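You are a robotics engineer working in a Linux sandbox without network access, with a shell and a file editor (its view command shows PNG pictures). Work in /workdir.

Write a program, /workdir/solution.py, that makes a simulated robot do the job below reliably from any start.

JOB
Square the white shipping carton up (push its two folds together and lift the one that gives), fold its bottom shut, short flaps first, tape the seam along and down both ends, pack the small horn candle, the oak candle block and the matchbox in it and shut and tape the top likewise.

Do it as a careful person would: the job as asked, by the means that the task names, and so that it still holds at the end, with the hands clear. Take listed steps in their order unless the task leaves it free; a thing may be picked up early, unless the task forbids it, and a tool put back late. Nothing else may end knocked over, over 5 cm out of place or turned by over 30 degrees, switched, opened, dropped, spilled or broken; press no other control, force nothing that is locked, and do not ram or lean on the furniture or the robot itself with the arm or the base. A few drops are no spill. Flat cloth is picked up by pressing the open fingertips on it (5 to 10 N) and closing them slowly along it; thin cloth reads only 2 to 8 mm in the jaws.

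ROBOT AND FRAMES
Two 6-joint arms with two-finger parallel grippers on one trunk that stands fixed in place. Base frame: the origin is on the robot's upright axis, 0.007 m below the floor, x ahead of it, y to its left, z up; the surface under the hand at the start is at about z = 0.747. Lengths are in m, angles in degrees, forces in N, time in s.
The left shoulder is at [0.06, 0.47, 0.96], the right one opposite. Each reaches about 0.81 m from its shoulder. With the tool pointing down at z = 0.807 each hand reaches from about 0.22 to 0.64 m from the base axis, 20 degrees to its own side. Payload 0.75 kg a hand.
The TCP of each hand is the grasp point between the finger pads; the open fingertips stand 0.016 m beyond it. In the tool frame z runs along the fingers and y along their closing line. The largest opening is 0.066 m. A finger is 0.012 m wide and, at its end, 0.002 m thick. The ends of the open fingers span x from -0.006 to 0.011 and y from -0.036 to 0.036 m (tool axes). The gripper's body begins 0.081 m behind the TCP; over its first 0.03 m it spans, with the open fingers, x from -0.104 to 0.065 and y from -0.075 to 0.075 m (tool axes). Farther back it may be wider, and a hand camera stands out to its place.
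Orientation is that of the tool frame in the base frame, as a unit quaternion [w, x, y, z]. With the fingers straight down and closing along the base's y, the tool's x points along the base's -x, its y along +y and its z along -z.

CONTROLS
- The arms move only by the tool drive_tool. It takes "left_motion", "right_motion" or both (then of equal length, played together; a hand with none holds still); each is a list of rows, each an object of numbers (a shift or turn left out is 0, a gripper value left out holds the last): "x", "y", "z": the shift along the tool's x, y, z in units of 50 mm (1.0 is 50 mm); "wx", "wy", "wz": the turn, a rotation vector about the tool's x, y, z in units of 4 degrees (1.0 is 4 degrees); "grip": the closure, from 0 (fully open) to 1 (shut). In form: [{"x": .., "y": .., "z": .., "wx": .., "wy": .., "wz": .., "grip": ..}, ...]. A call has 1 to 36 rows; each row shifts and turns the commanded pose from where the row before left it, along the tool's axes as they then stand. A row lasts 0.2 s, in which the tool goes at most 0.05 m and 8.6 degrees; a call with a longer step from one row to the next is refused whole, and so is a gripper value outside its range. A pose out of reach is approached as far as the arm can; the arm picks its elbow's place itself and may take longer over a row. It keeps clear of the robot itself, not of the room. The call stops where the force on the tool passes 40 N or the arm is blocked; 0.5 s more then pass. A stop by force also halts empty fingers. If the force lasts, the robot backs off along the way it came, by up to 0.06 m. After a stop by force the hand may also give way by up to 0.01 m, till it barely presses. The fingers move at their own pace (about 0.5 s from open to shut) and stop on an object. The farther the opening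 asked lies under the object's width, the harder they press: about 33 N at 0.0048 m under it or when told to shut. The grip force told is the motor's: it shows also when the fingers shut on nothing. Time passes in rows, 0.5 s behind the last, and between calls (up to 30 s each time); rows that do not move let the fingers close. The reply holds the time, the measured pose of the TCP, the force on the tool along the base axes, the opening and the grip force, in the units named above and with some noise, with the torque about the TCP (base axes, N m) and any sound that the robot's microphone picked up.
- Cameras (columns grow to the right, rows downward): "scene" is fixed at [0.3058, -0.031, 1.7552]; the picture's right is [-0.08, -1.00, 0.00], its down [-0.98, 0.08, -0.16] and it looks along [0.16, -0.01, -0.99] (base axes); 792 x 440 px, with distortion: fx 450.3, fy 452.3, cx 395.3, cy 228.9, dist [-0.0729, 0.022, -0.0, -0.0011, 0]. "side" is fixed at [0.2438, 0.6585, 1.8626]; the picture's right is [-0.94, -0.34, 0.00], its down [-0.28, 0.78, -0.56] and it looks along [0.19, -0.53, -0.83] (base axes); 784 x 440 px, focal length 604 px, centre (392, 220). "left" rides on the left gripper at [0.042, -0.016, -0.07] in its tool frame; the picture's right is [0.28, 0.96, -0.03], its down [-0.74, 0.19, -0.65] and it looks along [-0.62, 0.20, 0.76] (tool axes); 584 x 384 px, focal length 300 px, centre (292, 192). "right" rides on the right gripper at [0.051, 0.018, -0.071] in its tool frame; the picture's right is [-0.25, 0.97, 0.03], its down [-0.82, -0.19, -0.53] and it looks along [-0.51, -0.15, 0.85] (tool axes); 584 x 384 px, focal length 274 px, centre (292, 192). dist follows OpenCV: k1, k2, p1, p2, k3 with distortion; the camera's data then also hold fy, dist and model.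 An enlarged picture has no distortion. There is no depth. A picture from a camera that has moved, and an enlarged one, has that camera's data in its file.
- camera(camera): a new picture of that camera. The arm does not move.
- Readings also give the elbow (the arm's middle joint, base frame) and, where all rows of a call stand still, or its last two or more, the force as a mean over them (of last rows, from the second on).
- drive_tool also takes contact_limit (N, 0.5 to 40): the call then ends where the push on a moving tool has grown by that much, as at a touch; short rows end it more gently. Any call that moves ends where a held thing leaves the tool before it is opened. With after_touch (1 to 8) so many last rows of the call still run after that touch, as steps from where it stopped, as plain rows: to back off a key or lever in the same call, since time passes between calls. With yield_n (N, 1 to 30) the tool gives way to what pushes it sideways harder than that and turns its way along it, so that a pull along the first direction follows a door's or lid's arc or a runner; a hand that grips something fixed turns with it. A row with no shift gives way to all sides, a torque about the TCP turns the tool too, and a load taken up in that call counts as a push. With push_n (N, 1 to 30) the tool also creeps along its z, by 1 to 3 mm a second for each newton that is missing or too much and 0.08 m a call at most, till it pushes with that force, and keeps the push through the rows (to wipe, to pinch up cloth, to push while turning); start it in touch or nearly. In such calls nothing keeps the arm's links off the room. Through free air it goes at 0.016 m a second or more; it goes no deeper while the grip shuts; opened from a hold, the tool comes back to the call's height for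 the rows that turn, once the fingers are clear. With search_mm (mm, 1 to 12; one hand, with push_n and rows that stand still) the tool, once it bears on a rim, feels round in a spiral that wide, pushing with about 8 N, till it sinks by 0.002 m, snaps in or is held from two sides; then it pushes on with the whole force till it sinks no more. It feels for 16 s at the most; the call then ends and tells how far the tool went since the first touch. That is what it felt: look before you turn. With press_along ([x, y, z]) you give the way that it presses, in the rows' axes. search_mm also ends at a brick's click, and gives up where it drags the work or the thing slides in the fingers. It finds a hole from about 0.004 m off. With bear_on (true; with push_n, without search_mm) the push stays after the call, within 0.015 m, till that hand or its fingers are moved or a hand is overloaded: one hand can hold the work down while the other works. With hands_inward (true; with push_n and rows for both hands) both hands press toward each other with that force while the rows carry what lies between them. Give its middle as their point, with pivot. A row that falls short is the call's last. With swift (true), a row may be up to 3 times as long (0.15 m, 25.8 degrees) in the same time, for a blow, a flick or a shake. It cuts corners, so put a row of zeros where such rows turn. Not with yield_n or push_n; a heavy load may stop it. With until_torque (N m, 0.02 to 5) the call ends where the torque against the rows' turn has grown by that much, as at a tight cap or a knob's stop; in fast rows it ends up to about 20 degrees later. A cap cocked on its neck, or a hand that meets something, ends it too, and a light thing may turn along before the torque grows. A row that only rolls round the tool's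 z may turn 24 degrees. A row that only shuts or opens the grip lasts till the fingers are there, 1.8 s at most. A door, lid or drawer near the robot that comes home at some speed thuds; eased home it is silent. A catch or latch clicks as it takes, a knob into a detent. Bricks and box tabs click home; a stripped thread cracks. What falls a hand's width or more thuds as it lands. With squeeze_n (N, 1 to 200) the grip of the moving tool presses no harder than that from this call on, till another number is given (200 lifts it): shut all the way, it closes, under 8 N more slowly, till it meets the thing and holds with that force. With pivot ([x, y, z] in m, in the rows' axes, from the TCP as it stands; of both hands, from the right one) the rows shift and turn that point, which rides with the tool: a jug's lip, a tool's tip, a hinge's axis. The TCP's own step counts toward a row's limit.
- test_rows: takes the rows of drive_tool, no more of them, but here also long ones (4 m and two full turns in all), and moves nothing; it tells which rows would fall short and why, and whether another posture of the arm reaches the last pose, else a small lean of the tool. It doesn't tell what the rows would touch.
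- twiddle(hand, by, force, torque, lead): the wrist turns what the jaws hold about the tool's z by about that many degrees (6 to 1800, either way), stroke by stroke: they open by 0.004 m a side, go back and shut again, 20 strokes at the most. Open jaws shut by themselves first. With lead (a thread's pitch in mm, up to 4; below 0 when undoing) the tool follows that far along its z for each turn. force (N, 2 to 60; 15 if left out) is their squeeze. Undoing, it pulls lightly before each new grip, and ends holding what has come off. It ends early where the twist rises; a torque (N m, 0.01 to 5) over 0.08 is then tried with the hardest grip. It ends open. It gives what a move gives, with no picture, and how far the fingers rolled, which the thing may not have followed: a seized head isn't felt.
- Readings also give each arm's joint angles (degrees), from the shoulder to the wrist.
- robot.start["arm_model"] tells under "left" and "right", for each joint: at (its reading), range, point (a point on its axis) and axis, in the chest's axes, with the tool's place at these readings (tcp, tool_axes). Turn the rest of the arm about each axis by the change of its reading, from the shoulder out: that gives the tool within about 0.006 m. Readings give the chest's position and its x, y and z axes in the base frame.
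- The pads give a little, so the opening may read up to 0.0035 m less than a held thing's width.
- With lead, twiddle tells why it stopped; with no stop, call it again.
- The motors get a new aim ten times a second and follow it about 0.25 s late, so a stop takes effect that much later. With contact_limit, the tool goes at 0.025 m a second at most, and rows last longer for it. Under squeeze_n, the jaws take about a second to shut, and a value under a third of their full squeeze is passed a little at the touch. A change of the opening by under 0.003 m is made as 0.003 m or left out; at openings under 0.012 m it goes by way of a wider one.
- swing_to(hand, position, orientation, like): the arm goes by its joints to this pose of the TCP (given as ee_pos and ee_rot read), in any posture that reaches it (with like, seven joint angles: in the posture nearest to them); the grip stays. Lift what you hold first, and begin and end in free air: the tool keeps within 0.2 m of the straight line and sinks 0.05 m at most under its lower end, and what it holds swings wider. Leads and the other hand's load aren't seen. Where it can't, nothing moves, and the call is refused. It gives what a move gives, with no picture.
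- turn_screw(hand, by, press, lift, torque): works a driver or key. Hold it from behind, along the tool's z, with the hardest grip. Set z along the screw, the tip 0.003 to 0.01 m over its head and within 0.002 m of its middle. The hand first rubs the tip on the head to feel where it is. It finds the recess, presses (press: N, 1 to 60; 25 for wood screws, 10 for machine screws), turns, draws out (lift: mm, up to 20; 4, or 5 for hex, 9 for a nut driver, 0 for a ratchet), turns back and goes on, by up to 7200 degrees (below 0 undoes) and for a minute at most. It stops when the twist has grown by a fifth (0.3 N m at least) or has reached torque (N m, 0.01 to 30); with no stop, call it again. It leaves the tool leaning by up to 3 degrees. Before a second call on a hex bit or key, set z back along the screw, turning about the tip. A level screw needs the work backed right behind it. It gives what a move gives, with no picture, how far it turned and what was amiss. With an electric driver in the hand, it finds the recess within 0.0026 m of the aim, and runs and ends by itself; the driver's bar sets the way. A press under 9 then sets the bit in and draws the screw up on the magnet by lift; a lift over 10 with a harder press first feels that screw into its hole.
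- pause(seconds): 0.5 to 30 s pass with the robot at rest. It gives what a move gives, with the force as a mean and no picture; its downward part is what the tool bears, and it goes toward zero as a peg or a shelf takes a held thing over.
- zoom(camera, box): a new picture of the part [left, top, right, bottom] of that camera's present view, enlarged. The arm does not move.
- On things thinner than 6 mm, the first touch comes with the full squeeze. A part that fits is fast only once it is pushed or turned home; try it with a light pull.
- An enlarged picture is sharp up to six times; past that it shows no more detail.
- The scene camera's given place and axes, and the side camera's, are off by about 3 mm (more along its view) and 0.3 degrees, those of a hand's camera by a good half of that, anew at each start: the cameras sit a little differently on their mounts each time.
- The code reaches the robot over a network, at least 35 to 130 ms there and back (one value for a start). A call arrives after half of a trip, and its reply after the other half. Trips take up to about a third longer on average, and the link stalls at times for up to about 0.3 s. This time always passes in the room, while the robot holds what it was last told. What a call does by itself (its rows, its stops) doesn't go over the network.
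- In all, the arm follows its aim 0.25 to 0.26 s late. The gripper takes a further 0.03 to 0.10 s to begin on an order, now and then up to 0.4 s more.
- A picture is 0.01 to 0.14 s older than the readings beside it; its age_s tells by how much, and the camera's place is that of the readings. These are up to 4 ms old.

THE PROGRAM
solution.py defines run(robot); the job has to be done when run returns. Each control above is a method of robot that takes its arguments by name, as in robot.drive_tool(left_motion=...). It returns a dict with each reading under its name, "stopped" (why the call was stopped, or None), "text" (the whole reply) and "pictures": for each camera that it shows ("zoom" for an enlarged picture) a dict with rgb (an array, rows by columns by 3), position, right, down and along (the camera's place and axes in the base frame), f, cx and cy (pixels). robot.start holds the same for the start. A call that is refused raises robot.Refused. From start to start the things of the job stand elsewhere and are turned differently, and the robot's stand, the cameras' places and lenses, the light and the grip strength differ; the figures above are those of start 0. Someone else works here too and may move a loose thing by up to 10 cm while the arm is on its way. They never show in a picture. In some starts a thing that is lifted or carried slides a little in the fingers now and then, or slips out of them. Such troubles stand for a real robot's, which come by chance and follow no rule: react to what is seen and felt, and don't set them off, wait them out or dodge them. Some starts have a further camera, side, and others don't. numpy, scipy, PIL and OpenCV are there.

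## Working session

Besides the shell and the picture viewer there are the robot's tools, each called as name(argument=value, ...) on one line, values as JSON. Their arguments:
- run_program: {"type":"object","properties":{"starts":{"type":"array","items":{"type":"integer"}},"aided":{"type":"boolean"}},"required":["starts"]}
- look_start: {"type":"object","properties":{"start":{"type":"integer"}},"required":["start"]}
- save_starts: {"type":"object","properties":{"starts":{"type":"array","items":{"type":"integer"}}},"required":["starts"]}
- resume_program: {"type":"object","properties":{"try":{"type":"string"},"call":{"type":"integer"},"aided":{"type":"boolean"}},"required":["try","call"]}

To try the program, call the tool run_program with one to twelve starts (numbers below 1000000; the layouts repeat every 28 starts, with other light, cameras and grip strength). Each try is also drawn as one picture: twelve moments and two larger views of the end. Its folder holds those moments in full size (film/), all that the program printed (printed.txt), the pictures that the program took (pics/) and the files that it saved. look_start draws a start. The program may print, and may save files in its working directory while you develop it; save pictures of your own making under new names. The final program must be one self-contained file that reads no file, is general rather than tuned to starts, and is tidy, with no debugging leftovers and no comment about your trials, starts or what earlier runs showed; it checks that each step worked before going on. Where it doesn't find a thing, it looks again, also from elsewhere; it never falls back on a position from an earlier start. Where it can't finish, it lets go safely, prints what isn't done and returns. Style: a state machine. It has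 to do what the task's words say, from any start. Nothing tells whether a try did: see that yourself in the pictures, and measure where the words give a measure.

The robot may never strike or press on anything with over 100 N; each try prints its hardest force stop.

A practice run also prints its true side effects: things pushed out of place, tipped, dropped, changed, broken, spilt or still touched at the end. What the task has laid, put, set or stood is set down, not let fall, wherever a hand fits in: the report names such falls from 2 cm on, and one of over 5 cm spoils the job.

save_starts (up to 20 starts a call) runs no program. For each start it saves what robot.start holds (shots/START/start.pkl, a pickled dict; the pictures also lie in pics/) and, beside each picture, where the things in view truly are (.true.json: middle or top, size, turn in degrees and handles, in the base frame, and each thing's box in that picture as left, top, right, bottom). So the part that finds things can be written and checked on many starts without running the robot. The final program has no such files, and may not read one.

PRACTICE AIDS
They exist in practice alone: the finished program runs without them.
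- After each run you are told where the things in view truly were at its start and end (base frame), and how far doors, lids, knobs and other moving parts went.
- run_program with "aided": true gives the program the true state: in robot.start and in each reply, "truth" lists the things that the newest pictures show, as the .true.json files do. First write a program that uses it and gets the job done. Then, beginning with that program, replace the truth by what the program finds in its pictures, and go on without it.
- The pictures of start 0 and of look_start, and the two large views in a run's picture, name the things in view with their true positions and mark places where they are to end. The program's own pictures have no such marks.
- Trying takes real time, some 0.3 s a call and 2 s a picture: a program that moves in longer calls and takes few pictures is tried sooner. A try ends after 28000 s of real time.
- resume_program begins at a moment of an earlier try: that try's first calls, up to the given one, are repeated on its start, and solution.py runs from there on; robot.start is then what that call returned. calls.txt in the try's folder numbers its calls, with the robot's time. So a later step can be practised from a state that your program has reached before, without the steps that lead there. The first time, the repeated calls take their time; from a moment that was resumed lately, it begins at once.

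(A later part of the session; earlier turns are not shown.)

```bash
cd /workdir && ls && wc -l src/*.py && cat tools/b.sh && cat exp/aid.txt && ls runs 2>/dev/null | tail -3
```

```text
__pycache__
exp
pics
runs
shots
solution.py
src
start0
tools
v
   117 src/00_head.py
   215 src/10_motion.py
   169 src/20_carton.py
   153 src/25_things.py
   390 src/30_vision.py
   251 src/40_body.py
   193 src/50_watch.py
   178 src/55_hands.py
   617 src/60_job.py
  2283 total
#!/bin/bash
# b.sh [exp file]: builds solution.py from src (+ dev harness + experiment)
cd /workdir; if [ -z "$1" ]; then cat src/*.py > solution.py; else cat src/*.py exp/dev2.py "$@" > solution.py; fi; python3 -m py_compile solution.py; wc -l solution.py
probe
058_start147
058_start148
058_start149
```

```bash
cd /workdir && cat src/40_body.py
```

```text
# ---------------------------------------------------------------- moving

PLATFORM = Box(vec(-0.33, 0, 0.33), np.eye(3), vec(0.5, 1, 0.5))
CLUTTER = 0.075   # nothing that lies on the table is higher
OUTSIDE = -0.56   # the right arm does not swing out beyond its shoulder
BACK = 0.67       # tall things stand at the back of the table


def blend(a, b, t):
    """The way point at the fraction t from a to b; b's point `at` goes straight."""
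    R = a.R @ exp_rot(log_rot(a.R.T @ b.R) * t)
    point = (a.p + a.R @ b.at) * (1 - t) + (b.p + b.R @ b.at) * t
    return placed(point, R, b.opening, a.force * (1 - t) + b.force * t, b.at)


def part(runs, first, last=None):
    return {arm: run[first:last] for arm, run in runs.items()}


def closure(opening):
    return float(np.clip(1 - opening / OPEN, 0, 1))


class Body:
    """Turns way points into rows and plays them."""

    def __init__(self, robot):
        self.robot = robot
        self.left, self.right = self.arms = Arm('left'), Arm('right')
        self.table = 0.742
        self.carton, self.heard = None, ''
        self.take(robot.start if 'left_ee_pos' in robot.start else robot.pause(seconds=0.5))
        for arm in self.arms:
            arm.stand()

    def other(self, arm):
        return self.right if arm is self.left else self.left

    def take(self, reply):
        if 'left_ee_pos' in reply:
            for arm in self.arms:
                arm.take(reply)
        return reply

    def wait(self, seconds):
        self.take(self.robot.pause(seconds=seconds))

    def swing(self, arm, q):
        """Goes to a posture close by, by the joints; tells whether the robot did so."""
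        p, R = arm.aim(q, ZERO, TIP)
        x, y, z, w = Rotation.from_matrix(R).as_quat()
        try:
            self.take(self.robot.swing_to(
                hand=arm.name, position=p.tolist(), orientation=[float(v) for v in (w, x, y, z)],
                like=np.insert(np.degrees(q), 2, 0).tolist()))
        except self.robot.Refused:
            return False
        arm.command = p, R
        return True

    def anchor(self, arm):
        """Gives the arm a commanded pose that is known exactly."""
        arm.stand()
        if not self.swing(arm, arm.q):
            arm.command = arm.read_pose

    def move(self, ways, speed=0.14, spin=30, rest=0, **options):
        """Takes the arms in `ways` through their way points, in step with each other."""
        ways = {arm: w if isinstance(w, list) else [w] for arm, w in ways.items()}
        steps = {arm: [(arm.q, arm.way)] for arm in ways}
        for i in range(max(map(len, ways.values()))):
            legs = {arm: (steps[arm][-1][1], w[min(i, len(w) - 1)]) for arm, w in ways.items()}
            seconds = max(max(norm(b.p - a.p) / speed, norm(b.p - a.p + (b.R - a.R) @ b.at) / speed,
                              angle_between(a.R, b.R) / spin, norm(b.force - a.force) / 20)
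                          for a, b in legs.values())
            count = max(1, int(np.ceil(seconds / 0.2 - 0.05)))
            for arm, (a, b) in legs.items():
                for k in range(count):
                    way = blend(a, b, (k + 1) / count)
                    q = arm.solve(way, steps[arm][-1][0])
                    if q is None or abs(q[4]) > 0.3 and np.abs(q - steps[arm][-1][0]).max() > 1.6:
                        raise Trouble('the %s hand cannot reach %s' % (arm.name, np.round(way.p, 3)))
                    steps[arm].append((q, way))
        self.play({arm: s[1:] + s[-1:] * rest for arm, s in steps.items()}, **options)
        for arm in ways:
            arm.q = arm.solve(arm.way, arm.read)

    def sweep(self, arm, path, opening):
        """Takes the arm through a list of postures."""
        steps, last = [], arm.q
        pace = 1 if arm.grip is None else 0.6
        for a, b in zip([arm.q] + path, path):
            count = int(np.degrees(np.abs(b - a).max()) * 2) + 1
            for k in range(1, count + 1):
                q = a + (b - a) * k / count
                (p, R), (p0, R0) = arm.true_pose(q), arm.true_pose(last)
                if k == count or max(norm(p - p0) / 0.03, angle_between(R, R0) / 6.3, max(abs(q - last)) / 0.16) > pace:
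                    steps.append((q, Way(p, R, opening)))
                    last = q
        self.follow(arm, steps)

    def wring(self, arm, run):
        """Turns the wrist over into the posture for a run, while the point `at` goes straight to where that begins."""
        path, at = arm.plan(run)[1], run[0].at
        if not path:
            raise Trouble('the work is out of reach')
        steps, q = [], arm.q
        for t in np.linspace(0, 1, 8 + int(np.abs(path[0] - arm.q).max() / 0.15))[1:]:
            target = blend(arm.way, run[0], min(1, 3 * t))
            q = np.r_[q[:3], (arm.q + (path[0] - arm.q) * t)[3:]]
            for _ in range(4):
                p, R = arm.true_pose(q)
                point, (joints, axes) = p + R @ at, arm.chain(q)[2:]
                q[:3] += np.linalg.solve(np.cross(axes[:3], point - joints[:3]).T, target.p + target.R @ at - point)
            steps.append((q, Way(*arm.true_pose(q), at=at)))
        self.follow(arm, steps)

    def follow(self, arm, steps):
        """Plays steps in free air, and swings by the joints over those with a straight wrist."""
        def straight(i):
            return abs(steps[i][0][4]) < 0.1 and i < len(steps) - 1

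        for skipped, group in itertools.groupby(range(len(steps)), straight):
            group = list(group)
            if not skipped:
                if group[0]:
                    self.swing(arm, steps[group[0]][0])
                self.play({arm: [steps[i] for i in group]})
        if np.abs(arm.read - arm.q).max() > 0.6:
            self.anchor(arm)
            raise Trouble('the %s arm took another posture' % arm.name)

    def play(self, steps, **options):
        """Plays (posture, way point) steps."""
        rows = {arm: [] for arm in steps}
        for i in range(len(next(iter(steps.values())))):
            aims = {arm: arm.aim(s[i][0], s[i][1].force, s[i][1].at) for arm, s in steps.items()}
            parts = 1 + int(max(max(norm(p - arm.command[0]) / 0.049, angle_between(R, arm.command[1]) / 8.5)
                                for arm, (p, R) in aims.items()))
            for arm, (p, R) in aims.items():
                p0, R0 = arm.command
                spin = log_rot(R0.T @ R) / parts
                arm.command, arm.way = (p, R), steps[arm][i][1]
                for k in range(parts):
                    shift = (R0 @ exp_rot(spin * k)).T @ (p - p0) / parts
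                    values = np.r_[shift / 0.05, np.degrees(spin) / 4].tolist()
                    row = dict(zip(('x', 'y', 'z', 'wx', 'wy', 'wz'), values))
                    if arm.way.opening is not None:
                        row['grip'] = closure(arm.way.opening)
                    rows[arm].append(row)
        self.heard = ''
        for first in range(0, len(next(iter(rows.values()))), 36):
            motions = {arm.name + '_motion': r[first:first + 36] for arm, r in rows.items()}
            reply = self.take(self.robot.drive_tool(**motions, **options))
            self.heard += reply['text'].partition('heard:')[2].split('\n')[0]
            if reply['stopped'] or 'out of reach' in reply['text']:
                for arm in self.arms:
                    self.anchor(arm)
                raise Trouble(reply['stopped'] or 'a pose was out of reach')

    def settle(self, *arms, within=0.0015):
        """Takes out what the free arms still lie off their way points."""
        for _ in range(2):
            off = [arm for arm in arms if norm(arm.point(arm.way.at) - arm.way.p - arm.way.R @ arm.way.at) > within]
            if not off:
                return
            for arm in off:
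                arm.bias = np.clip(arm.bias + 0.8 * (arm.read - arm.q), -0.02, 0.02)
                arm.q = arm.read
            self.move({arm: arm.way for arm in off})

    def jaws(self, opening, *arms, **options):
        self.move({arm: arm.way._replace(opening=opening) for arm in arms}, rest=1, **options)

    def slack(self, arm, q):
        """The room that a posture has to spare toward each thing that a travelling arm keeps off."""
        other, balls = self.other(arm), arm.balls(q)
        return vec(box_gap(balls[7:], [PLATFORM]) - 0.015,
                   np.min(balls[:, 2] - balls[:, 3]) - self.table - CLUTTER,
                   np.min(balls[:, 1] - balls[:, 3]) - OUTSIDE,
                   BACK - np.max(balls[:, 0] + balls[:, 3]),
                   box_gap(balls, self.carton and self.carton.boxes) - 0.025,
                   ball_gap(balls, other.balls(other.q)) - 0.03,
                   ball_gap(balls[:10], balls[14:]) - 0.005)

    def route(self, arm, goal):
        """Postures by which the arm gets to the posture `goal` without touching anything."""
        ends = [(arm.balls(q), self.slack(arm, q)) for q in (arm.q, goal)]

        def clear(q):
            balls = arm.balls(q)
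            needed = np.min([slack + 0.12 * np.abs(balls - end).max() for end, slack in ends], axis=0)
            return np.all(self.slack(arm, q) > np.minimum(needed, 0) - 0.004)

        def length(*path):
            return sum(np.abs(arm.balls(a) - arm.balls(b)).max() + 0.05 * norm(a - b) for a, b in zip(path, path[1:]))

        def passable(*path):
            return all(clear(a + (b - a) * t) for a, b in zip(path, path[1:])
                       for t in np.linspace(0, 1, int(length(a, b) / 0.02) + 3)[1:-1])

        if passable(arm.q, goal):
            return [goal]
        dice = np.random.default_rng(0)
        trees, routes = ([[arm.q]], [[goal]]), []
        for attempt in range(600):
            a, b = (tree[dice.integers(len(tree))][-1] for tree in trees)
            near = a + (b - a) * np.clip(dice.uniform(-0.4, 1.4), 0, 1)
            p, R = arm.true_pose(near)
            spread = min(0.05 + attempt / 500, 0.15)
            via = arm.solve(Way(p + (dice.normal(size=3) * 0.7 + Z * 0.7 - R[:, 2] * 0.5) * spread,
                                exp_rot(dice.normal(size=3) * spread * 2.5) @ R), near)
            if via is None or not clear(via):
                continue
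            links = []
            for tree in trees:
                nearest = tree[:1] + sorted(tree[1:], key=lambda path: norm(path[-1] - via))[:3]
                link = next((path + [via] for path in nearest if passable(path[-1], via)), None)
                if link:
                    tree.append(link)
                    links.append(link)
            if len(links) == 2:
                routes.append(links[0] + links[1][-2::-1])
            if len(routes) > 5 - attempt / 15 and routes:
                return min(routes, key=lambda path: length(*path))[1:]
        raise Trouble('the %s arm finds no free way' % arm.name)

    def travel(self, arm, goal, opening=None):
        arm.bias = np.zeros(6)
        self.sweep(arm, self.route(arm, goal), opening)

    def retire(self, arm):
        self.travel(arm, arm.postures(Way(vec(0.4, -0.4 * arm.sign, 1.02), leaning(X, 15)))[0])

    def reach(self, runs):
        """Takes the arms through free air to where their runs begin, in postures that suit the whole runs."""
        paths = {arm: arm.plan(run)[1] for arm, run in runs.items()}
        if not all(paths.values()):
            raise Trouble('the work is out of reach')

        def gap(arm):
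            other = self.other(arm)
            return min(ball_gap(arm.balls(q), other.balls(other.q)) for q in paths[arm][:1 if other in runs else None])

        order = sorted(runs, key=gap, reverse=True)
        if gap(order[0]) < 0.06 and not self.other(order[0]).busy:
            self.retire(self.other(order[0]))
        for arm in order:
            self.travel(arm, paths[arm][0], runs[arm][0].opening)
```

```bash
cd /workdir && cat src/00_head.py src/10_motion.py
```

```text
"""Sets a shipping carton up, tapes its bottom, packs it and tapes its top."""
import itertools
from collections import Counter, namedtuple
from contextlib import suppress
from functools import cached_property, lru_cache

import cv2
import numpy as np
from scipy.interpolate import CubicSpline
from scipy.spatial.distance import cdist
from scipy.spatial.transform import Rotation

X, Y, Z = np.eye(3)
ZERO = np.zeros(3)


class Trouble(Exception):
    """A step did not work."""


# ---------------------------------------------------------------- geometry

def vec(*values):
    return np.array(values, float)


def norm(v):
    return float(np.sqrt(np.dot(v, v)))


def unit(v):
    return v / norm(v)


def cos(degrees):
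    return np.cos(np.radians(degrees))


def sin(degrees):
    return np.sin(np.radians(degrees))


def cross(a, b):
    return vec(a[1] * b[2] - a[2] * b[1], a[2] * b[0] - a[0] * b[2], a[0] * b[1] - a[1] * b[0])


def heading(degrees):
    return vec(cos(degrees), sin(degrees), 0)


def bearing(v):
    return float(np.degrees(np.arctan2(v[1], v[0])))


def wrap(degrees, period=360):
    return (degrees + period / 2) % period - period / 2


def exp_rot(v):
    return cv2.Rodrigues(np.asarray(v, float))[0]


def log_rot(R):
    return Rotation.from_matrix(R).as_rotvec()


def turn(axis, degrees):
    return exp_rot(unit(axis) * np.radians(degrees))


def angle_between(R1, R2):
    return float(np.degrees(np.arccos(np.clip((np.sum(R1 * R2) - 1) / 2, -1, 1))))


def frame(z, x=None, y=None):
    """Axes with the given z, and x or y as near as can be to the given one."""
    z = unit(z)
    x = unit(cross(y, z)) if x is None else unit(x - z * (x @ z))
    return np.column_stack([x, cross(z, x), z])



def leaning(toward, lean):
    """Axes of a hand that points down and `lean` degrees toward that side, its bulky back up."""
    return frame(toward * sin(lean) - Z * cos(lean), y=cross(Z, toward))


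def level(v):
    return v * (X + Y)


Box = namedtuple('Box', 'centre R half')


def box_distance(points, boxes):
    """How far each point lies outside the nearest box."""
    centres, axes, halves = (np.array(part) for part in zip(*boxes))
    local = np.einsum('pbi,bij->pbj', points[:, None] - centres, axes)
    beyond = np.abs(local) - halves
    return (np.linalg.norm(np.maximum(beyond, 0), axis=2) + np.minimum(beyond.max(axis=2), 0)).min(axis=1)


def shadowed(points, rays, boxes):
    """Whether the ray from each point meets a box."""
    centres, axes, halves = (np.array(part) for part in zip(*boxes))
    local = np.einsum('pbi,bij->pbj', points[:, None] - centres, axes)
    way = np.einsum('pi,bij->pbj', rays, axes) + 1e-12
    enter, leave = -local / way - halves / np.abs(way), -local / way + halves / np.abs(way)
    return np.any(np.maximum(enter.max(axis=2), 0) < leave.min(axis=2), axis=1)


def ball_gap(a, b):
    return float((cdist(a[:, :3], b[:, :3]) - a[:, 3:] - b[:, 3]).min())


def box_gap(balls, boxes):
    return float((box_distance(balls[:, :3], boxes) - balls[:, 3]).min()) if boxes else 1.0

# ---------------------------------------------------------------- the arms

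UPPER_ARM, FOREARM, HAND_LENGTH, ELBOW_CRANK = 0.3059, 0.3, 0.1997, np.radians(11.25)
TRUNK_LEAN = 0.5
JOINT_LIMITS = np.radians([[-170, 170], [-100, 67], [22, 174], [-170, 170], [-101, 122], [-171, 171]])
EASY_RANGE = np.radians([[-165, 165], [-95, 64], [38, 170], [-165, 165], [-98, 119], [-166, 166]])
STIFFNESS = vec(82, 230, 280, 60, 120, 33)                     # N m per radian
SAG = np.radians([0, 0.15, 0.19, 0.8, 0.45, 1.0])              # per N m of the arm's weight
DEAD_BAND = np.radians([0.23, 0.03, 0.24, 0.12, 0.07, 0.26])   # what friction holds back
LOAD_BAND = np.radians([0, 0.092, 0.05, 0.04, 0.04, 0.1])      # and per N m on the joint
OPEN = 0.066
TIP = vec(0.004, 0, 0.016)
# How far the joints' zeros, the shoulder's place and lean and the hand camera's place may be off.
ARM_ERRORS = np.r_[np.radians([0.8, 0.8, 0.8, 3, 1.2, 2.5]), [0.003] * 3, np.radians([0.3, 0.3]), [0.002] * 3]
# Which of an arm's balls belong together.
FINGER_PARTS = [slice(14, 24), slice(24, 34)]
ARM_PARTS = [slice(0, 7), slice(7, 14), slice(34, 48), slice(48, 53), slice(53, 58)]
RAIL_CORNERS = np.array(list(itertools.product((-0.025, 0.017), (-0.075, 0.075), (-0.098, -0.072), [0.002])))

# A pose of the TCP, with the jaws' opening and the force to press with at the point `at`.
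Way = namedtuple('Way', 'p R opening force at', defaults=(None, ZERO, TIP))


def placed(point, R, opening=None, force=ZERO, at=TIP):
    """The way point that brings the point `at` of the tool to `point`."""
    return Way(point - R @ at, R, opening, force, at)


def swung(way, pivot, axis, degrees, step=ZERO):
    Q = turn(axis, degrees)
    return way._replace(p=pivot + Q @ (way.p - pivot) + step, R=Q @ way.R)


def backed(way, distance, step=ZERO):
    """The way point drawn back along the fingers, pressing on nothing."""
    return way._replace(p=way.p - way.R[:, 2] * distance + step, force=ZERO)


def ease(q):
    """How many degrees the joints stay from their limits, from a stretched elbow and from a straight wrist."""
    return float(np.degrees(min(np.minimum(q - EASY_RANGE[:, 0], EASY_RANGE[:, 1] - q).min(), abs(q[4]) - 0.17)))


def rot_y(a):
    c, s = np.cos(a), np.sin(a)
    return np.array([[c, 0, s], [0, 1, 0], [-s, 0, c]])


def rot_z(a):
    c, s = np.cos(a), np.sin(a)
    return np.array([[c, -s, 0], [s, c, 0], [0, 0, 1]])


@lru_cache(maxsize=64)
def hand_balls(opening):
    """Balls (x, y, z, radius in the tool frame) that fill the gripper."""
    finger = [(5, 1, 12, 5), (4, 4, 1, 8), (-4, 7, -14, 9), (8, 7, -14, 9), (-12, 10, -30, 11), (9, 10, -30, 11),
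              (-19, 12, -45, 12), (15, 12, -45, 12), (-12, 14, -62, 12), (8, 14, -62, 12)]
    balls = [(x, side * (y + 500 * opening), z, r) for side in (-1, 1) for x, y, z, r in finger]
    balls += [(x, y, -85, 15) for x in (-12, 4) for y in (-63, -42, 42, 63)]
    balls += [(x, y, -85, 15) for x in (-22, 15) for y in (-20, 0, 20)]
    balls += [(x, y, z, 18) for x, z in ((-78, -118), (-97, -110)) for y in (-11, 11)]
    balls += [(-55, 0, -120, 15), (53, -16, -80, 14), (53, 16, -80, 14), (-10, 0, -115, 32), (0, 0, -155, 36),
              (0, 0, -200, 40)]
    return np.array(balls) / 1000


class Arm:
    """Kinematics of one arm, as its motors read it and as the cameras find it."""

    def __init__(self, name):
        self.name = name
        self.sign = -1 if name == 'left' else 1
        self.shoulder = vec(0.06, -0.47 * self.sign, 0.96)
        self.error = np.zeros(len(ARM_ERRORS))
        self.bias = np.zeros(6)
        self.direction = np.zeros(6)
        self.grip = None    # the thing that it carries, in the tool frame
        self.busy = False   # it must stay where it is
        self.read = self.q = self.command = self.way = None
        self.width = self.squeeze = 0.0
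        self.force = self.torque = ZERO

    @property
    def error(self):
        return self._error

    @error.setter
    def error(self, values):
        self._error = values
        self.offsets, self.shift, lean, self.eye_error = np.split(values, [6, 9, 11])
        self.lean = exp_rot(np.r_[lean, 0]) @ turn(Y, TRUNK_LEAN)

    def chain(self, q):
        """TCP, tool axes, joint points and joint axes of the ideal arm."""
        s = self.sign
        base = rot_z(s * q[0])
        elbow = self.shoulder + base @ rot_y(q[1] + ELBOW_CRANK)[:, 2] * UPPER_ARM
        fore = base @ rot_y(q[1] + q[2])
        wrist = elbow + fore[:, 2] * FOREARM
        rolled = fore @ rot_z(s * q[3])
        R = rolled @ rot_y(q[4]) @ rot_z(s * q[5])
        points = np.array([self.shoulder, self.shoulder, elbow, wrist, wrist, wrist])
        axes = np.array([Z * s, base[:, 1], base[:, 1], fore[:, 2] * s, rolled[:, 1], R[:, 2] * s])
        return wrist + R[:, 2] * HAND_LENGTH, R, points, axes

    def true_pose(self, q):
        p, R = self.chain(q + self.offsets)[:2]
        return self.shoulder + self.shift + self.lean @ (p - self.shoulder), self.lean @ R

    def pose(self):
        return self.true_pose(self.read)

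    def point(self, at=TIP):
        p, R = self.pose()
        return p + R @ at

    def postures(self, way):
        """The joint readings that give a true pose: with the wrist bent down, and with it bent up."""
        s = self.sign
        R = self.lean.T @ way.R
        w = self.lean.T @ (way.p - self.shoulder - self.shift) - R[:, 2] * HAND_LENGTH
        d = norm(w)
        if not 0.1 < d < UPPER_ARM + FOREARM:
            return []
        waist = np.arctan2(w[1], w[0])
        lift = (np.arctan2(np.hypot(w[0], w[1]), w[2]) - ELBOW_CRANK
                - np.arccos((UPPER_ARM ** 2 + d * d - FOREARM ** 2) / (2 * UPPER_ARM * d)))
        bend = np.pi + ELBOW_CRANK - np.arccos(
            (UPPER_ARM ** 2 + FOREARM ** 2 - d * d) / (2 * UPPER_ARM * FOREARM))
        M = (rot_z(waist) @ rot_y(lift + bend)).T @ R
        pitch = np.arccos(np.clip(M[2, 2], -1, 1))
        both = [vec(s * waist, lift, bend, s * np.arctan2(k * M[1, 2], k * M[0, 2]), k * pitch,
                    s * np.arctan2(k * M[2, 1], -k * M[2, 0])) - self.offsets for k in (1, -1)]
        return [q for q in both if np.all(q > JOINT_LIMITS[:, 0]) and np.all(q < JOINT_LIMITS[:, 1])]

    def solve(self, way, near):
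        return min(self.postures(way), key=lambda q: abs(q[3] - near[3]), default=None)

    def plan(self, ways):
        """The ease of a run of way points and its postures, with the wrist bent down where that is easy."""
        plans = [(-90, [])]
        for q in self.postures(ways[0]):
            path = [q]
            for way in ways[1:]:
                q = self.solve(way, q)
                if q is None:
                    break
                path.append(q)
            else:
                whirl = np.degrees(np.abs(np.diff(path, axis=0)[:, 3::2]).max(initial=0))
                plans.append((min(*map(ease, path), 65 - whirl), path))
        return max(plans, key=lambda plan: min(plan[0], 6))

    def balls(self, q, opening=None):
        """Balls that fill the arm, and last what it holds, in the base frame."""
        p, R, points, _ = self.chain(q + self.offsets)
        local = hand_balls(self.width if opening is None else opening)
        if self.grip is not None:
            local = np.vstack([local, self.grip.balls])
        t = np.linspace(0, 0.85, 7)[:, None]
        links = points[2] + np.vstack([(points[0] - points[2]) * t[::-1], (points[3] - points[2]) * t])
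        centres = (np.vstack([links, p + local[:, :3] @ R.T]) - self.shoulder) @ self.lean.T
        return np.c_[centres + self.shoulder + self.shift, np.r_[np.full(14, 0.04), local[:, 3]]]

    def ideal_hand(self, q):
        """Balls that fill the gripper to its corners, where the robot takes it to be."""
        p, R = self.chain(q)[:2]
        local = np.vstack([hand_balls(OPEN), RAIL_CORNERS])
        return np.c_[p + local[:, :3] @ R.T, local[:, 3]]

    def give(self, q, force, at):
        """How far the soft joints lag behind their command under weight and force."""
        p, R, points, axes = self.chain(q)

        def torque(point, f):
            return np.sum(axes * np.cross(point - points, f), axis=1)

        elbow, wrist = points[2], points[3]
        weight = (torque(self.shoulder * 0.35 + elbow * 0.65, -7.85 * Z) * vec(1, 1, 0, 0, 0, 0)
                  + torque(elbow * 0.4 + wrist * 0.6, -6.87 * Z) * vec(1, 1, 1, 0, 0, 0)
                  + torque(wrist + R @ vec(-0.01, 0, 0.085), -7.85 * Z))
        outer = torque(p + R @ at, -force)
        if self.grip is not None:
            outer += torque(p + R @ self.grip.at(self.grip.balance), -Z * self.grip.weight)
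        friction = (DEAD_BAND + LOAD_BAND * np.abs(weight + outer)) * self.direction
        return SAG * weight + outer / STIFFNESS - friction

    def aim(self, q, force, at):
        """The pose to command so that the joints come to rest at q."""
        self.direction = np.clip(self.direction + (q - self.q) / np.radians(0.12), -1, 1)
        self.q = q
        return self.chain(q - self.give(q, force, at) - self.bias)[:2]

    def take(self, reply):
        self.read = np.radians(np.delete(reply[self.name + '_joint angles'], 2))
        w, x, y, z = reply[self.name + '_ee_rot']
        self.read_pose = vec(*reply[self.name + '_ee_pos']), Rotation.from_quat([x, y, z, w]).as_matrix()
        p, R, points, axes = self.chain(self.read)
        jacobian = np.cross(axes, p - points).T
        self.read = self.read + jacobian.T @ np.linalg.solve(
            jacobian @ jacobian.T + 0.01 * np.eye(3), self.read_pose[0] - p)
        self.width = reply[self.name + '_width']
        self.squeeze = reply[self.name + '_gripper_force']
        self.force = vec(*reply[self.name + '_ft_force'])
        self.torque = vec(*reply[self.name + '_ft_torque'])

    def stand(self):
        """Plan on from where the arm really is."""
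        self.q = self.read
        self.way = Way(*self.pose())

    def shifted(self, step=ZERO, opening=None, force=ZERO):
        return Way(self.way.p + step, self.way.R, opening, force, self.way.at)
```

```bash
cd /workdir && sed -n 1,330p src/60_job.py
```

```text
# ---------------------------------------------------------------- the job

# Where the carton is worked on (x, y and yaws, the best first): with its ends, or its sides, toward the hands.
UPRIGHT = [(x, y, yaw) for yaw in (-85, -70, -55) for y in (-0.085, -0.1) for x in (0.375, 0.39, 0.405)]
CROSSWISE = [(x, y, -90) for y in (-0.045, -0.03, -0.06) for x in (0.385, 0.37, 0.4, 0.415)]
ASLANT = [(x, y, -40) for x in (0.405, 0.415, 0.425) for y in (-0.085, -0.07, -0.1)]
OPENING_OPTIONS = [(0, -0.015, 0.015)]   # how far from the middle of the folds
STANDING_OPTIONS = [(25, 30, 35, 40), (0, 12, -12, -24)]   # how steeply and how far askew the hand comes
# Where each thing goes in the carton (to the right, away from the robot), and how the hand rolls to get there.
BERTHS = {Horn: (-0.008, -0.04, -20), Block: (-0.015, 0.036, 20), Matchbox: (0.06, 0.038, 20)}
ATTEMPTS = {'clear': 14, 'align': 8, 'flare': 7, 'recover': 9}   # at one stage of the job; 4 for the other states


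class Job(Hands):
    """The states. Each does one step, looks whether it worked, and gives the next state."""

    def __init__(self, robot):
        super().__init__(robot)
        self.packed, self.taped, self.cleared = [], [], False
        self.attempts = Counter()

    def attempt(self, state):
        """Under this name the attempts at a state are counted."""
        return state.__name__, len(self.taped), len(self.packed)

    def judge(self):
        """The state that the carton, as it was last seen, calls for."""
        carton = self.carton
        if len(self.things) + len(self.packed) <= len(GOODS):
            return self.take_stock
        if not self.cleared:
            return self.clear
        if abs(carton.R[2, 2]) < 0.9:
            return self.align if carton.corner < 15 or self.standing_merit(carton) < -3 else self.stand_up
        if carton.upper in self.taped:
            return self.turn_over if carton.upper == BOTTOM else self.finish
        if not self.taped and abs(carton.corner - 90) > 6:
            return self.square
        if self.taped and len(self.packed) < len(GOODS):
            return self.flare
        if self.upper_folds(LONG).min() > 40:
            return self.tape
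        return self.fold_long if self.upper_folds(SHORT).min() > 80 else self.fold_short

    def recover(self):
        """After a mishap, frees the hands and looks how things stand."""
        self.failures[self.option] += 1
        self.option = None
        self.let_go()
        if self.ground:
            self.see_carton()
        for kind in list(self.lost):
            self.find(kind, self.lost[kind])
            del self.lost[kind]
        return self.judge()

    # -- making room

    def take_stock(self):
        for arm in self.arms:
            self.anchor(arm)
        self.look_round()
        for kind in (Gun,) + GOODS[::-1]:
            self.find(kind)
        self.ground.add(self.things.values())
        return self.clear

    def clear(self):
        """Moves the goods that lie in the way, or awkwardly, to a plain place in front of the left arm."""
        for kind in GOODS:
            thing = self.things[kind]
            handy = self.choose(lambda *o: self.grasp_run(self.left, thing, *o), (kind.turns, GRASP_LEANS[:1]), kind)[0]
            if handy < 2 or (thing.balls[:, 1] - thing.balls[:, 3]).min() < 0.16 or box_gap(thing.balls, self.carton.boxes) < 0.07:
                self.park(kind)
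                return self.clear
        self.cleared = True
        return self.align

    def park(self, kind):
        """One move toward that: the left hand takes it there, the right hands it over, or it is drawn nearer."""
        thing = self.things[kind]
        askews = sorted({0, *kind.play, *-vec(*kind.play)}, key=abs)
        turns = [turned + half + askew for askew in askews for half in (0, 180) for turned in kind.turns]
        options = turns, (25, 10, 40, 54), (0, 8, -8, 14, -14)

        def takers(pose):
            return (arm for arm in self.arms
                    if self.choose(lambda *option: self.grasp_run(arm, pose, *option), options, kind)[0] > 0)

        for arm in takers(thing):
            self.pick(arm, kind, *options)
            return self.put(arm, self.parking_place(arm, kind))
        for other in GOODS[:GOODS.index(kind)]:
            if other in self.things and norm(self.things[other].centre - thing.centre) < 0.2:
                return self.park(other)

        def build(arm, *stance):
            centre, _, half = self.things[kind].box
            return self.dragging_run(arm, centre + Z * half[2] + np.linspace(ZERO, step, 3), turned, thing.width - 0.012, *stance)

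        for turned, length, toward in itertools.product((0, 30, -30), (0.07, 0.1, 0.13), range(75, 300, 15)):
            step = heading(toward) * length
            poses = [thing.nudged(vec(*step, turned, 0) * t) for t in (0.3, 0.7, 1)]
            swept = np.vstack([pose.balls for pose in poses])
            if (min(ball_gap(swept, self.clutter(kind)), box_gap(swept, self.carton.boxes)) > 0
                    and self.choose(build, [self.arms] + DRAGGING_OPTIONS, kind)[0] > -3
                    and all(any(takers(pose)) for pose in poses[1:])):
                self.drag(build, self.arms, *DRAGGING_OPTIONS, kind=kind)
                return self.find(kind, poses[2].centre)
        raise Trouble('the %s is out of reach' % kind.name)

    def parking_place(self, arm, kind):
        if arm is self.left:
            region, best, leans = self.ground.plain & (PLAN[..., 0] > 0.4) & (PLAN[..., 1] > 0.25), vec(0.47, 0.55, 0), [25]
        else:
            region, best, leans = self.ground.room > 0.05, vec(0.42, 0, 0), [25, 40]
        spots = PLAN[::7, ::7][region[::7, ::7]]
        apart = cdist(spots, level(self.clutter(kind)[:, :3])).min(axis=1)
        spots = spots[np.argsort(np.linalg.norm(spots - best, axis=1) - 10 * np.minimum(apart, 0.11))]
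        for spot, yaw in itertools.product(spots[:150], (0, 25, -25, 50, -50, 180, 155, 205, 90, 65, 115, 270, 245, 295)):
            thing = kind(spot + Z * (self.table + 0.002), turn(Z, yaw), arm.grip.size)
            if self.merit(self.laying_run(arm, thing), kind) > 3 and self.choose(
                    lambda *option: self.grasp_run(self.left, thing, *option), (kind.turns, leans), kind)[0] > 4:
                return thing
        raise Trouble('there is no free place for the %s' % kind.name)

    def align(self):
        """Slides the flat carton to where both hands can open it and stand it up."""
        opening = self.choose(lambda *option: self.opening_runs(self.carton, *option), OPENING_OPTIONS)[0]
        if min(opening, self.standing_merit(self.carton.opened(22).resting(self.table))) > 1:
            return self.open_up

        def cost(pose):
            return (np.hypot(norm(level(pose.centre - vec(0.465, -0.12, 0))), 0.003 * wrap(bearing(pose.R[:, 0]) + 90))
                    + 4 * max(0, 0.06 - box_gap(self.clutter(), pose.boxes)))

        goal = min((Carton.lying(vec(x, y, self.table + FLAT_HEIGHT), yaw, FLAT_CORNER) for x in (0.445, 0.465)
                    for y in np.arange(-0.18, 0, 0.015) for yaw in (-100, -90, -80)), key=cost)
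        if self.attempts[self.attempt(self.align)] > 1 and np.abs(level(goal.corners() - self.carton.corners())[:2]).max() < 0.015:
            return self.open_up

        def build(share, across, *stance):
            u, fold = unit(level(self.carton.R[:, 0])), level(self.carton.corners()[0])
            middle = fold + u * (LENGTH + WIDTH) / 2 + Z * (self.table + 0.01)
            turned, step = wrap(bearing(goal.R[:, 0]) - bearing(u)), level(goal.centre - middle)

            def track(offset):
                return [middle + step * t + turn(Z, turned * t) @ offset for t in np.linspace(0, share, 5)]

            corner = min((u * 0.15 * i + cross(Z, u) * across * k for i in (1, -1) for k in (1, -1)),
                         key=lambda offset: norm(track(offset)[2] - self.left.shoulder))
            return {arm: self.dragging_run(arm, track(-corner * arm.sign), 0, 0.016, *stance)[arm] for arm in self.arms}

        self.drag(build, (1, 0.6, 0.3), (0.03, 0.1), *DRAGGING_OPTIONS)
        self.see_carton(goal, self.carton)
        return self.judge()

    def spot(self, carton, places):
        """The carton at the first of these places where it has room."""
        def room(placed_carton):
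            feet = np.array([flap.hinge + flap.crease * k for flap in map(placed_carton.flap, LONG) for k in (-0.03, 0.03)])
            return min(0.015, self.ground.margin(feet).min(), box_gap(self.clutter(), placed_carton.boxes) - 0.01)

        return max((carton.stood(*place) for place in places), key=room)

    # -- squaring up

    def opening_runs(self, flat, aside):
        """The left hand stops the lower fold, the right pushes the other against it and lifts it."""
        u = unit(level(flat.R[:, 0]))
        stop = level(flat.corners()[0]) + Z * self.table + cross(Z, u) * aside
        lean = (24, 27, 31, 35)[self.attempts[self.attempt(self.open_up)] % 4]
        sole = norm(HEEL - TOE)
        hinge = stop + u * LENGTH + Z * sole * sin(10)

        def left(out=0.0, up=0.0, push=0, down=0):
            return placed(stop - u * out + Z * (up + sole * sin(lean)), leaning(u, lean), 0.05, u * push - Z * down, TOE)

        def right(angle, out=0.0, up=0.0, push=0, down=0):
            fold = hinge + u * (WIDTH * cos(angle) + 0.0015) + Z * max(0, WIDTH * sin(angle) - 0.005)
            return placed(fold + u * out + Z * up, leaning(-u, np.clip(angle + 1, 10, 25)), 0.05, -u * push - Z * down, TOE)

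        start = flat.corner
        pairs = [(left(0.012, 0.08), right(0, 0.012, 0.08)), (left(0.01, 0.012), right(0, 0.01, 0.012)),
                 (left(0.01, down=7), right(0, 0.01, down=7))]
        for angle, push in ((0, 0), (0, 6), (3.5, 12), (5, 16), (6.5, 17), (9.5, 16), (14, 11), (20, 8), (35, 5), (50, 4),
                            (70, 3), (55, 0), (40, 0), (28, 0), (18, 0)):
            push = min(push, 100 / max(start, 1))
            pairs.append((left(push=push, down=4), right(max(angle, start), push=push)))
        pairs += [(left(0.012), right(18, 0.012)), (left(0.012, 0.09), right(18, 0.012, 0.08))]
        return dict(zip(self.arms, map(list, zip(*pairs))))

    def open_up(self):
        entry = self.approach(lambda *option: self.opening_runs(self.carton, *option), *OPENING_OPTIONS)
        self.hover(entry)
        runs = self.feel(part(entry, 2))
        self.move(part(runs, 0, 3), 0.015)
        self.move(part(runs, 3, 8), 0.006)
        self.move(part(runs, 8, 10), 0.03)
        if norm(self.left.point(TOE) - self.right.point(TOE)) < LENGTH + WIDTH - 0.006:
            self.move(part(runs, 10, 12), 0.06)
            self.wait(20)
            self.move(part(runs, 12), 0.06)
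        else:
            self.move({arm: [way._replace(force=ZERO) for way in run[8::-1]] + entry[arm][1::-1]
                       for arm, run in runs.items()}, 0.05)
        self.see_carton(self.carton.opened(26), self.carton.opened(14), self.carton)
        return self.judge()

    def standing_merit(self, carton):
        return self.choose(lambda *option: self.standing_run(carton, *option), STANDING_OPTIONS)[0]

    def standing_run(self, carton, slope, skew):
        """The right hand takes the upper long bottom flap between its jaws, tips the carton up and lets it hang."""
        away = -unit(level(carton.R[:, 2]))
        u = cross(away, Z)
        far_edge = level(carton.centre + away * (HALF_WALL + FLAP)) + Z * self.table

        def hold(pose, bend, steep, opening):
            flap = pose.flap(2, BOTTOM)
            R = frame(-flap.along(-steep), x=pose.R[:, 0]) @ turn(Y, -skew)
            return placed(flap.point(0.04, -bend) + flap.crease * ((pose.centre - flap.hinge) @ flap.crease), R, opening, at=PAD)

        bend = -carton.flap(2, BOTTOM).angle
        gap = slope - bend
        run = [hold(carton.moved(turn(u, -gap * t), far_edge), bend + gap * t, slope - gap * t,
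                    min(OPEN, 0.016 + 0.075 * abs(sin(gap * (1 - 2 * t))))) for t in np.linspace(0, 0.5, 4)]
        ahead = backed(run[0], 0, -away * 0.05)
        goal = self.standing_place(carton)
        lifted, over = backed(run[-1], 0, Z * 0.06 + away * 0.02), hold(goal, 0, 0, 0)
        return {self.right: [backed(ahead, 0, Z * 0.05), ahead] + run
                + [backed(blend(lifted, over, t), 0, Z * min(0.035, t / 10)) for t in np.linspace(0, 1, 6)]
                + [backed(hold(goal, 10, 10, 0), 0, -Y * 0.04)]}

    def standing_place(self, carton):
        return self.spot(Carton(ZERO, frame(Z, x=-Y), carton.corner, carton.folds).resting(self.table), UPRIGHT)

    def stand_up(self):
        arm = self.right
        runs = self.approach(lambda *option: self.standing_run(self.carton, *option), *STANDING_OPTIONS)
        self.descend(part(runs, 0, 6), 0.05)
        self.pinch(arm)
        self.move(part(runs, 6, -1), 0.08)
        self.carton = hanging = self.standing_place(self.carton).moved(np.eye(3), ZERO, Z * 0.035)
        arm.busy, flap = True, hanging.flap(2)
        guesses = [hanging.moved(turn(flap.crease, bend), flap.hinge).folded([2], -bend).opened(hanging.corner + wider)
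                   for bend in (3, 13) for wider in (-4, 8)]
        views = self.look_at(hanging.centre, 0.36, 30)
        seen = best_fit(fit_carton(views, guess, 0.02, aloft=True) for guess in guesses).shape
        goal = self.standing_place(seen)
        Q = goal.R @ seen.R.T

        def plumb(nearer):
            down = arm.way._replace(p=goal.centre - Y * nearer + Q @ (arm.way.p - seen.centre), R=Q @ arm.way.R)
            return {arm: [backed(down, 0, Z * 0.02), down]}

        nearer, = self.choose(plumb, [np.arange(0, 0.08, 0.015)])[1]
        self.move(plumb(nearer), 0.03)
        arm.busy = False
        self.leave(0.03, arm)
        self.see_carton(goal.moved(np.eye(3), ZERO, -Y * nearer))
        return self.judge()

    def pinch(self, *arms):
        self.jaws(0, *arms, squeeze_n=200)
        if not all(0.001 < arm.width < 0.007 for arm in arms):
            raise Trouble('the flap is not in the jaws')

    def square(self):
        """Each hand pinches a short flap, and both swing the walls well past square and back."""
        goal = self.spot(self.carton.opened(90), CROSSWISE)

        def build(lean):
            start = np.r_[self.carton.centre[:2], bearing(self.carton.R[:, 0]), self.carton.corner, 0, lean]
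            aloft = vec(0.31, -0.09, -90, 158, 0.05, 0)
            end = np.r_[goal.centre[:2], bearing(goal.R[:, 0]), 90, 0, 0]

            def ways(pose, higher=0.0, steeper=0, opening=0.0):
                x, y, yaw, corner, up, tilt = pose
                carton = self.carton.stood(x, y, yaw).opened(corner)
                return [placed(carton.flap(2 - arm.sign).point(0.052, 0) + Z * (up + higher),
                               leaning(heading(yaw + corner), tilt + steeper), opening, at=PAD) for arm in self.arms]

            pairs = [ways(start, 0.07, 12, 0.028), ways(start, 0.046, 8, 0.028), ways(start, 0, 0, 0.028)]
            pairs += [ways(start + (aloft - start) * t, 0.05 * t * (1 - t)) for t in np.linspace(0, 1, 7)]
            pairs += [ways(aloft + (end - aloft) * t, 0.02 * t) for t in (0.33, 0.67, 1)] + [ways(end)]
            return dict(zip(self.arms, map(list, zip(*pairs))))

        runs = self.approach(build, (0, 4, 8, 12))
        self.descend(part(runs, 0, 3))
        self.pinch(*self.arms)
        self.move(part(runs, 3, -4))
        self.wait(4)
        self.move(part(runs, -4), 0.08)
        self.leave(0.05, *self.arms)
        self.see_carton(goal.opened(88))
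        return self.judge()

    def leave(self, opening, *arms):
        """Opens the jaws and draws them off the flaps."""
        self.jaws(opening, *arms)
        ways = {}
        for arm in arms:
            way = backed(arm.way, 0.055)
            sideways = cross(way.p - arm.shoulder, Z)
            ways[arm] = max((swung(way, way.p, sideways, lean) for lean in (0, 5, 10, 15)),
                            key=lambda option: min(arm.plan([option])[0], 3))
        self.move(ways, 0.1)

    # -- moving the standing carton

    def bring(self, station):
        """Takes the carton by a long flap and swings it round to its place."""
        goal = self.spot(self.carton, station)
        if np.abs(goal.corners() - self.carton.corners()).max() < 0.016:
            return

        def build(arm, side, end, lean):
            flap = self.carton.facing(-(X + Y) * side, LONG)
            R = frame(-flap.along(np.clip(flap.angle, -25, 25)), x=flap.crease * end) @ turn(Y, -lean)
            way = placed(flap.point(0.052), R, 0.03 + 0.0006 * max(0, flap.angle - 25), at=PAD)
            turned, step = wrap(bearing(goal.R[:, 0]) - bearing(self.carton.R[:, 0])), level(goal.centre - self.carton.centre)
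            return {arm: [backed(way, 0.08), backed(way, 0.05), way]
                    + [swung(way._replace(opening=0), self.carton.centre, Z, turned * t, step * t + Z * 0.004 * (t < 1))
                       for t in np.linspace(0, 1, 7)]}

        runs = self.approach(build, self.arms[::-1], (1, -1), (1, -1), (0, 12, -12, 24))
        self.descend(part(runs, 0, 3))
```

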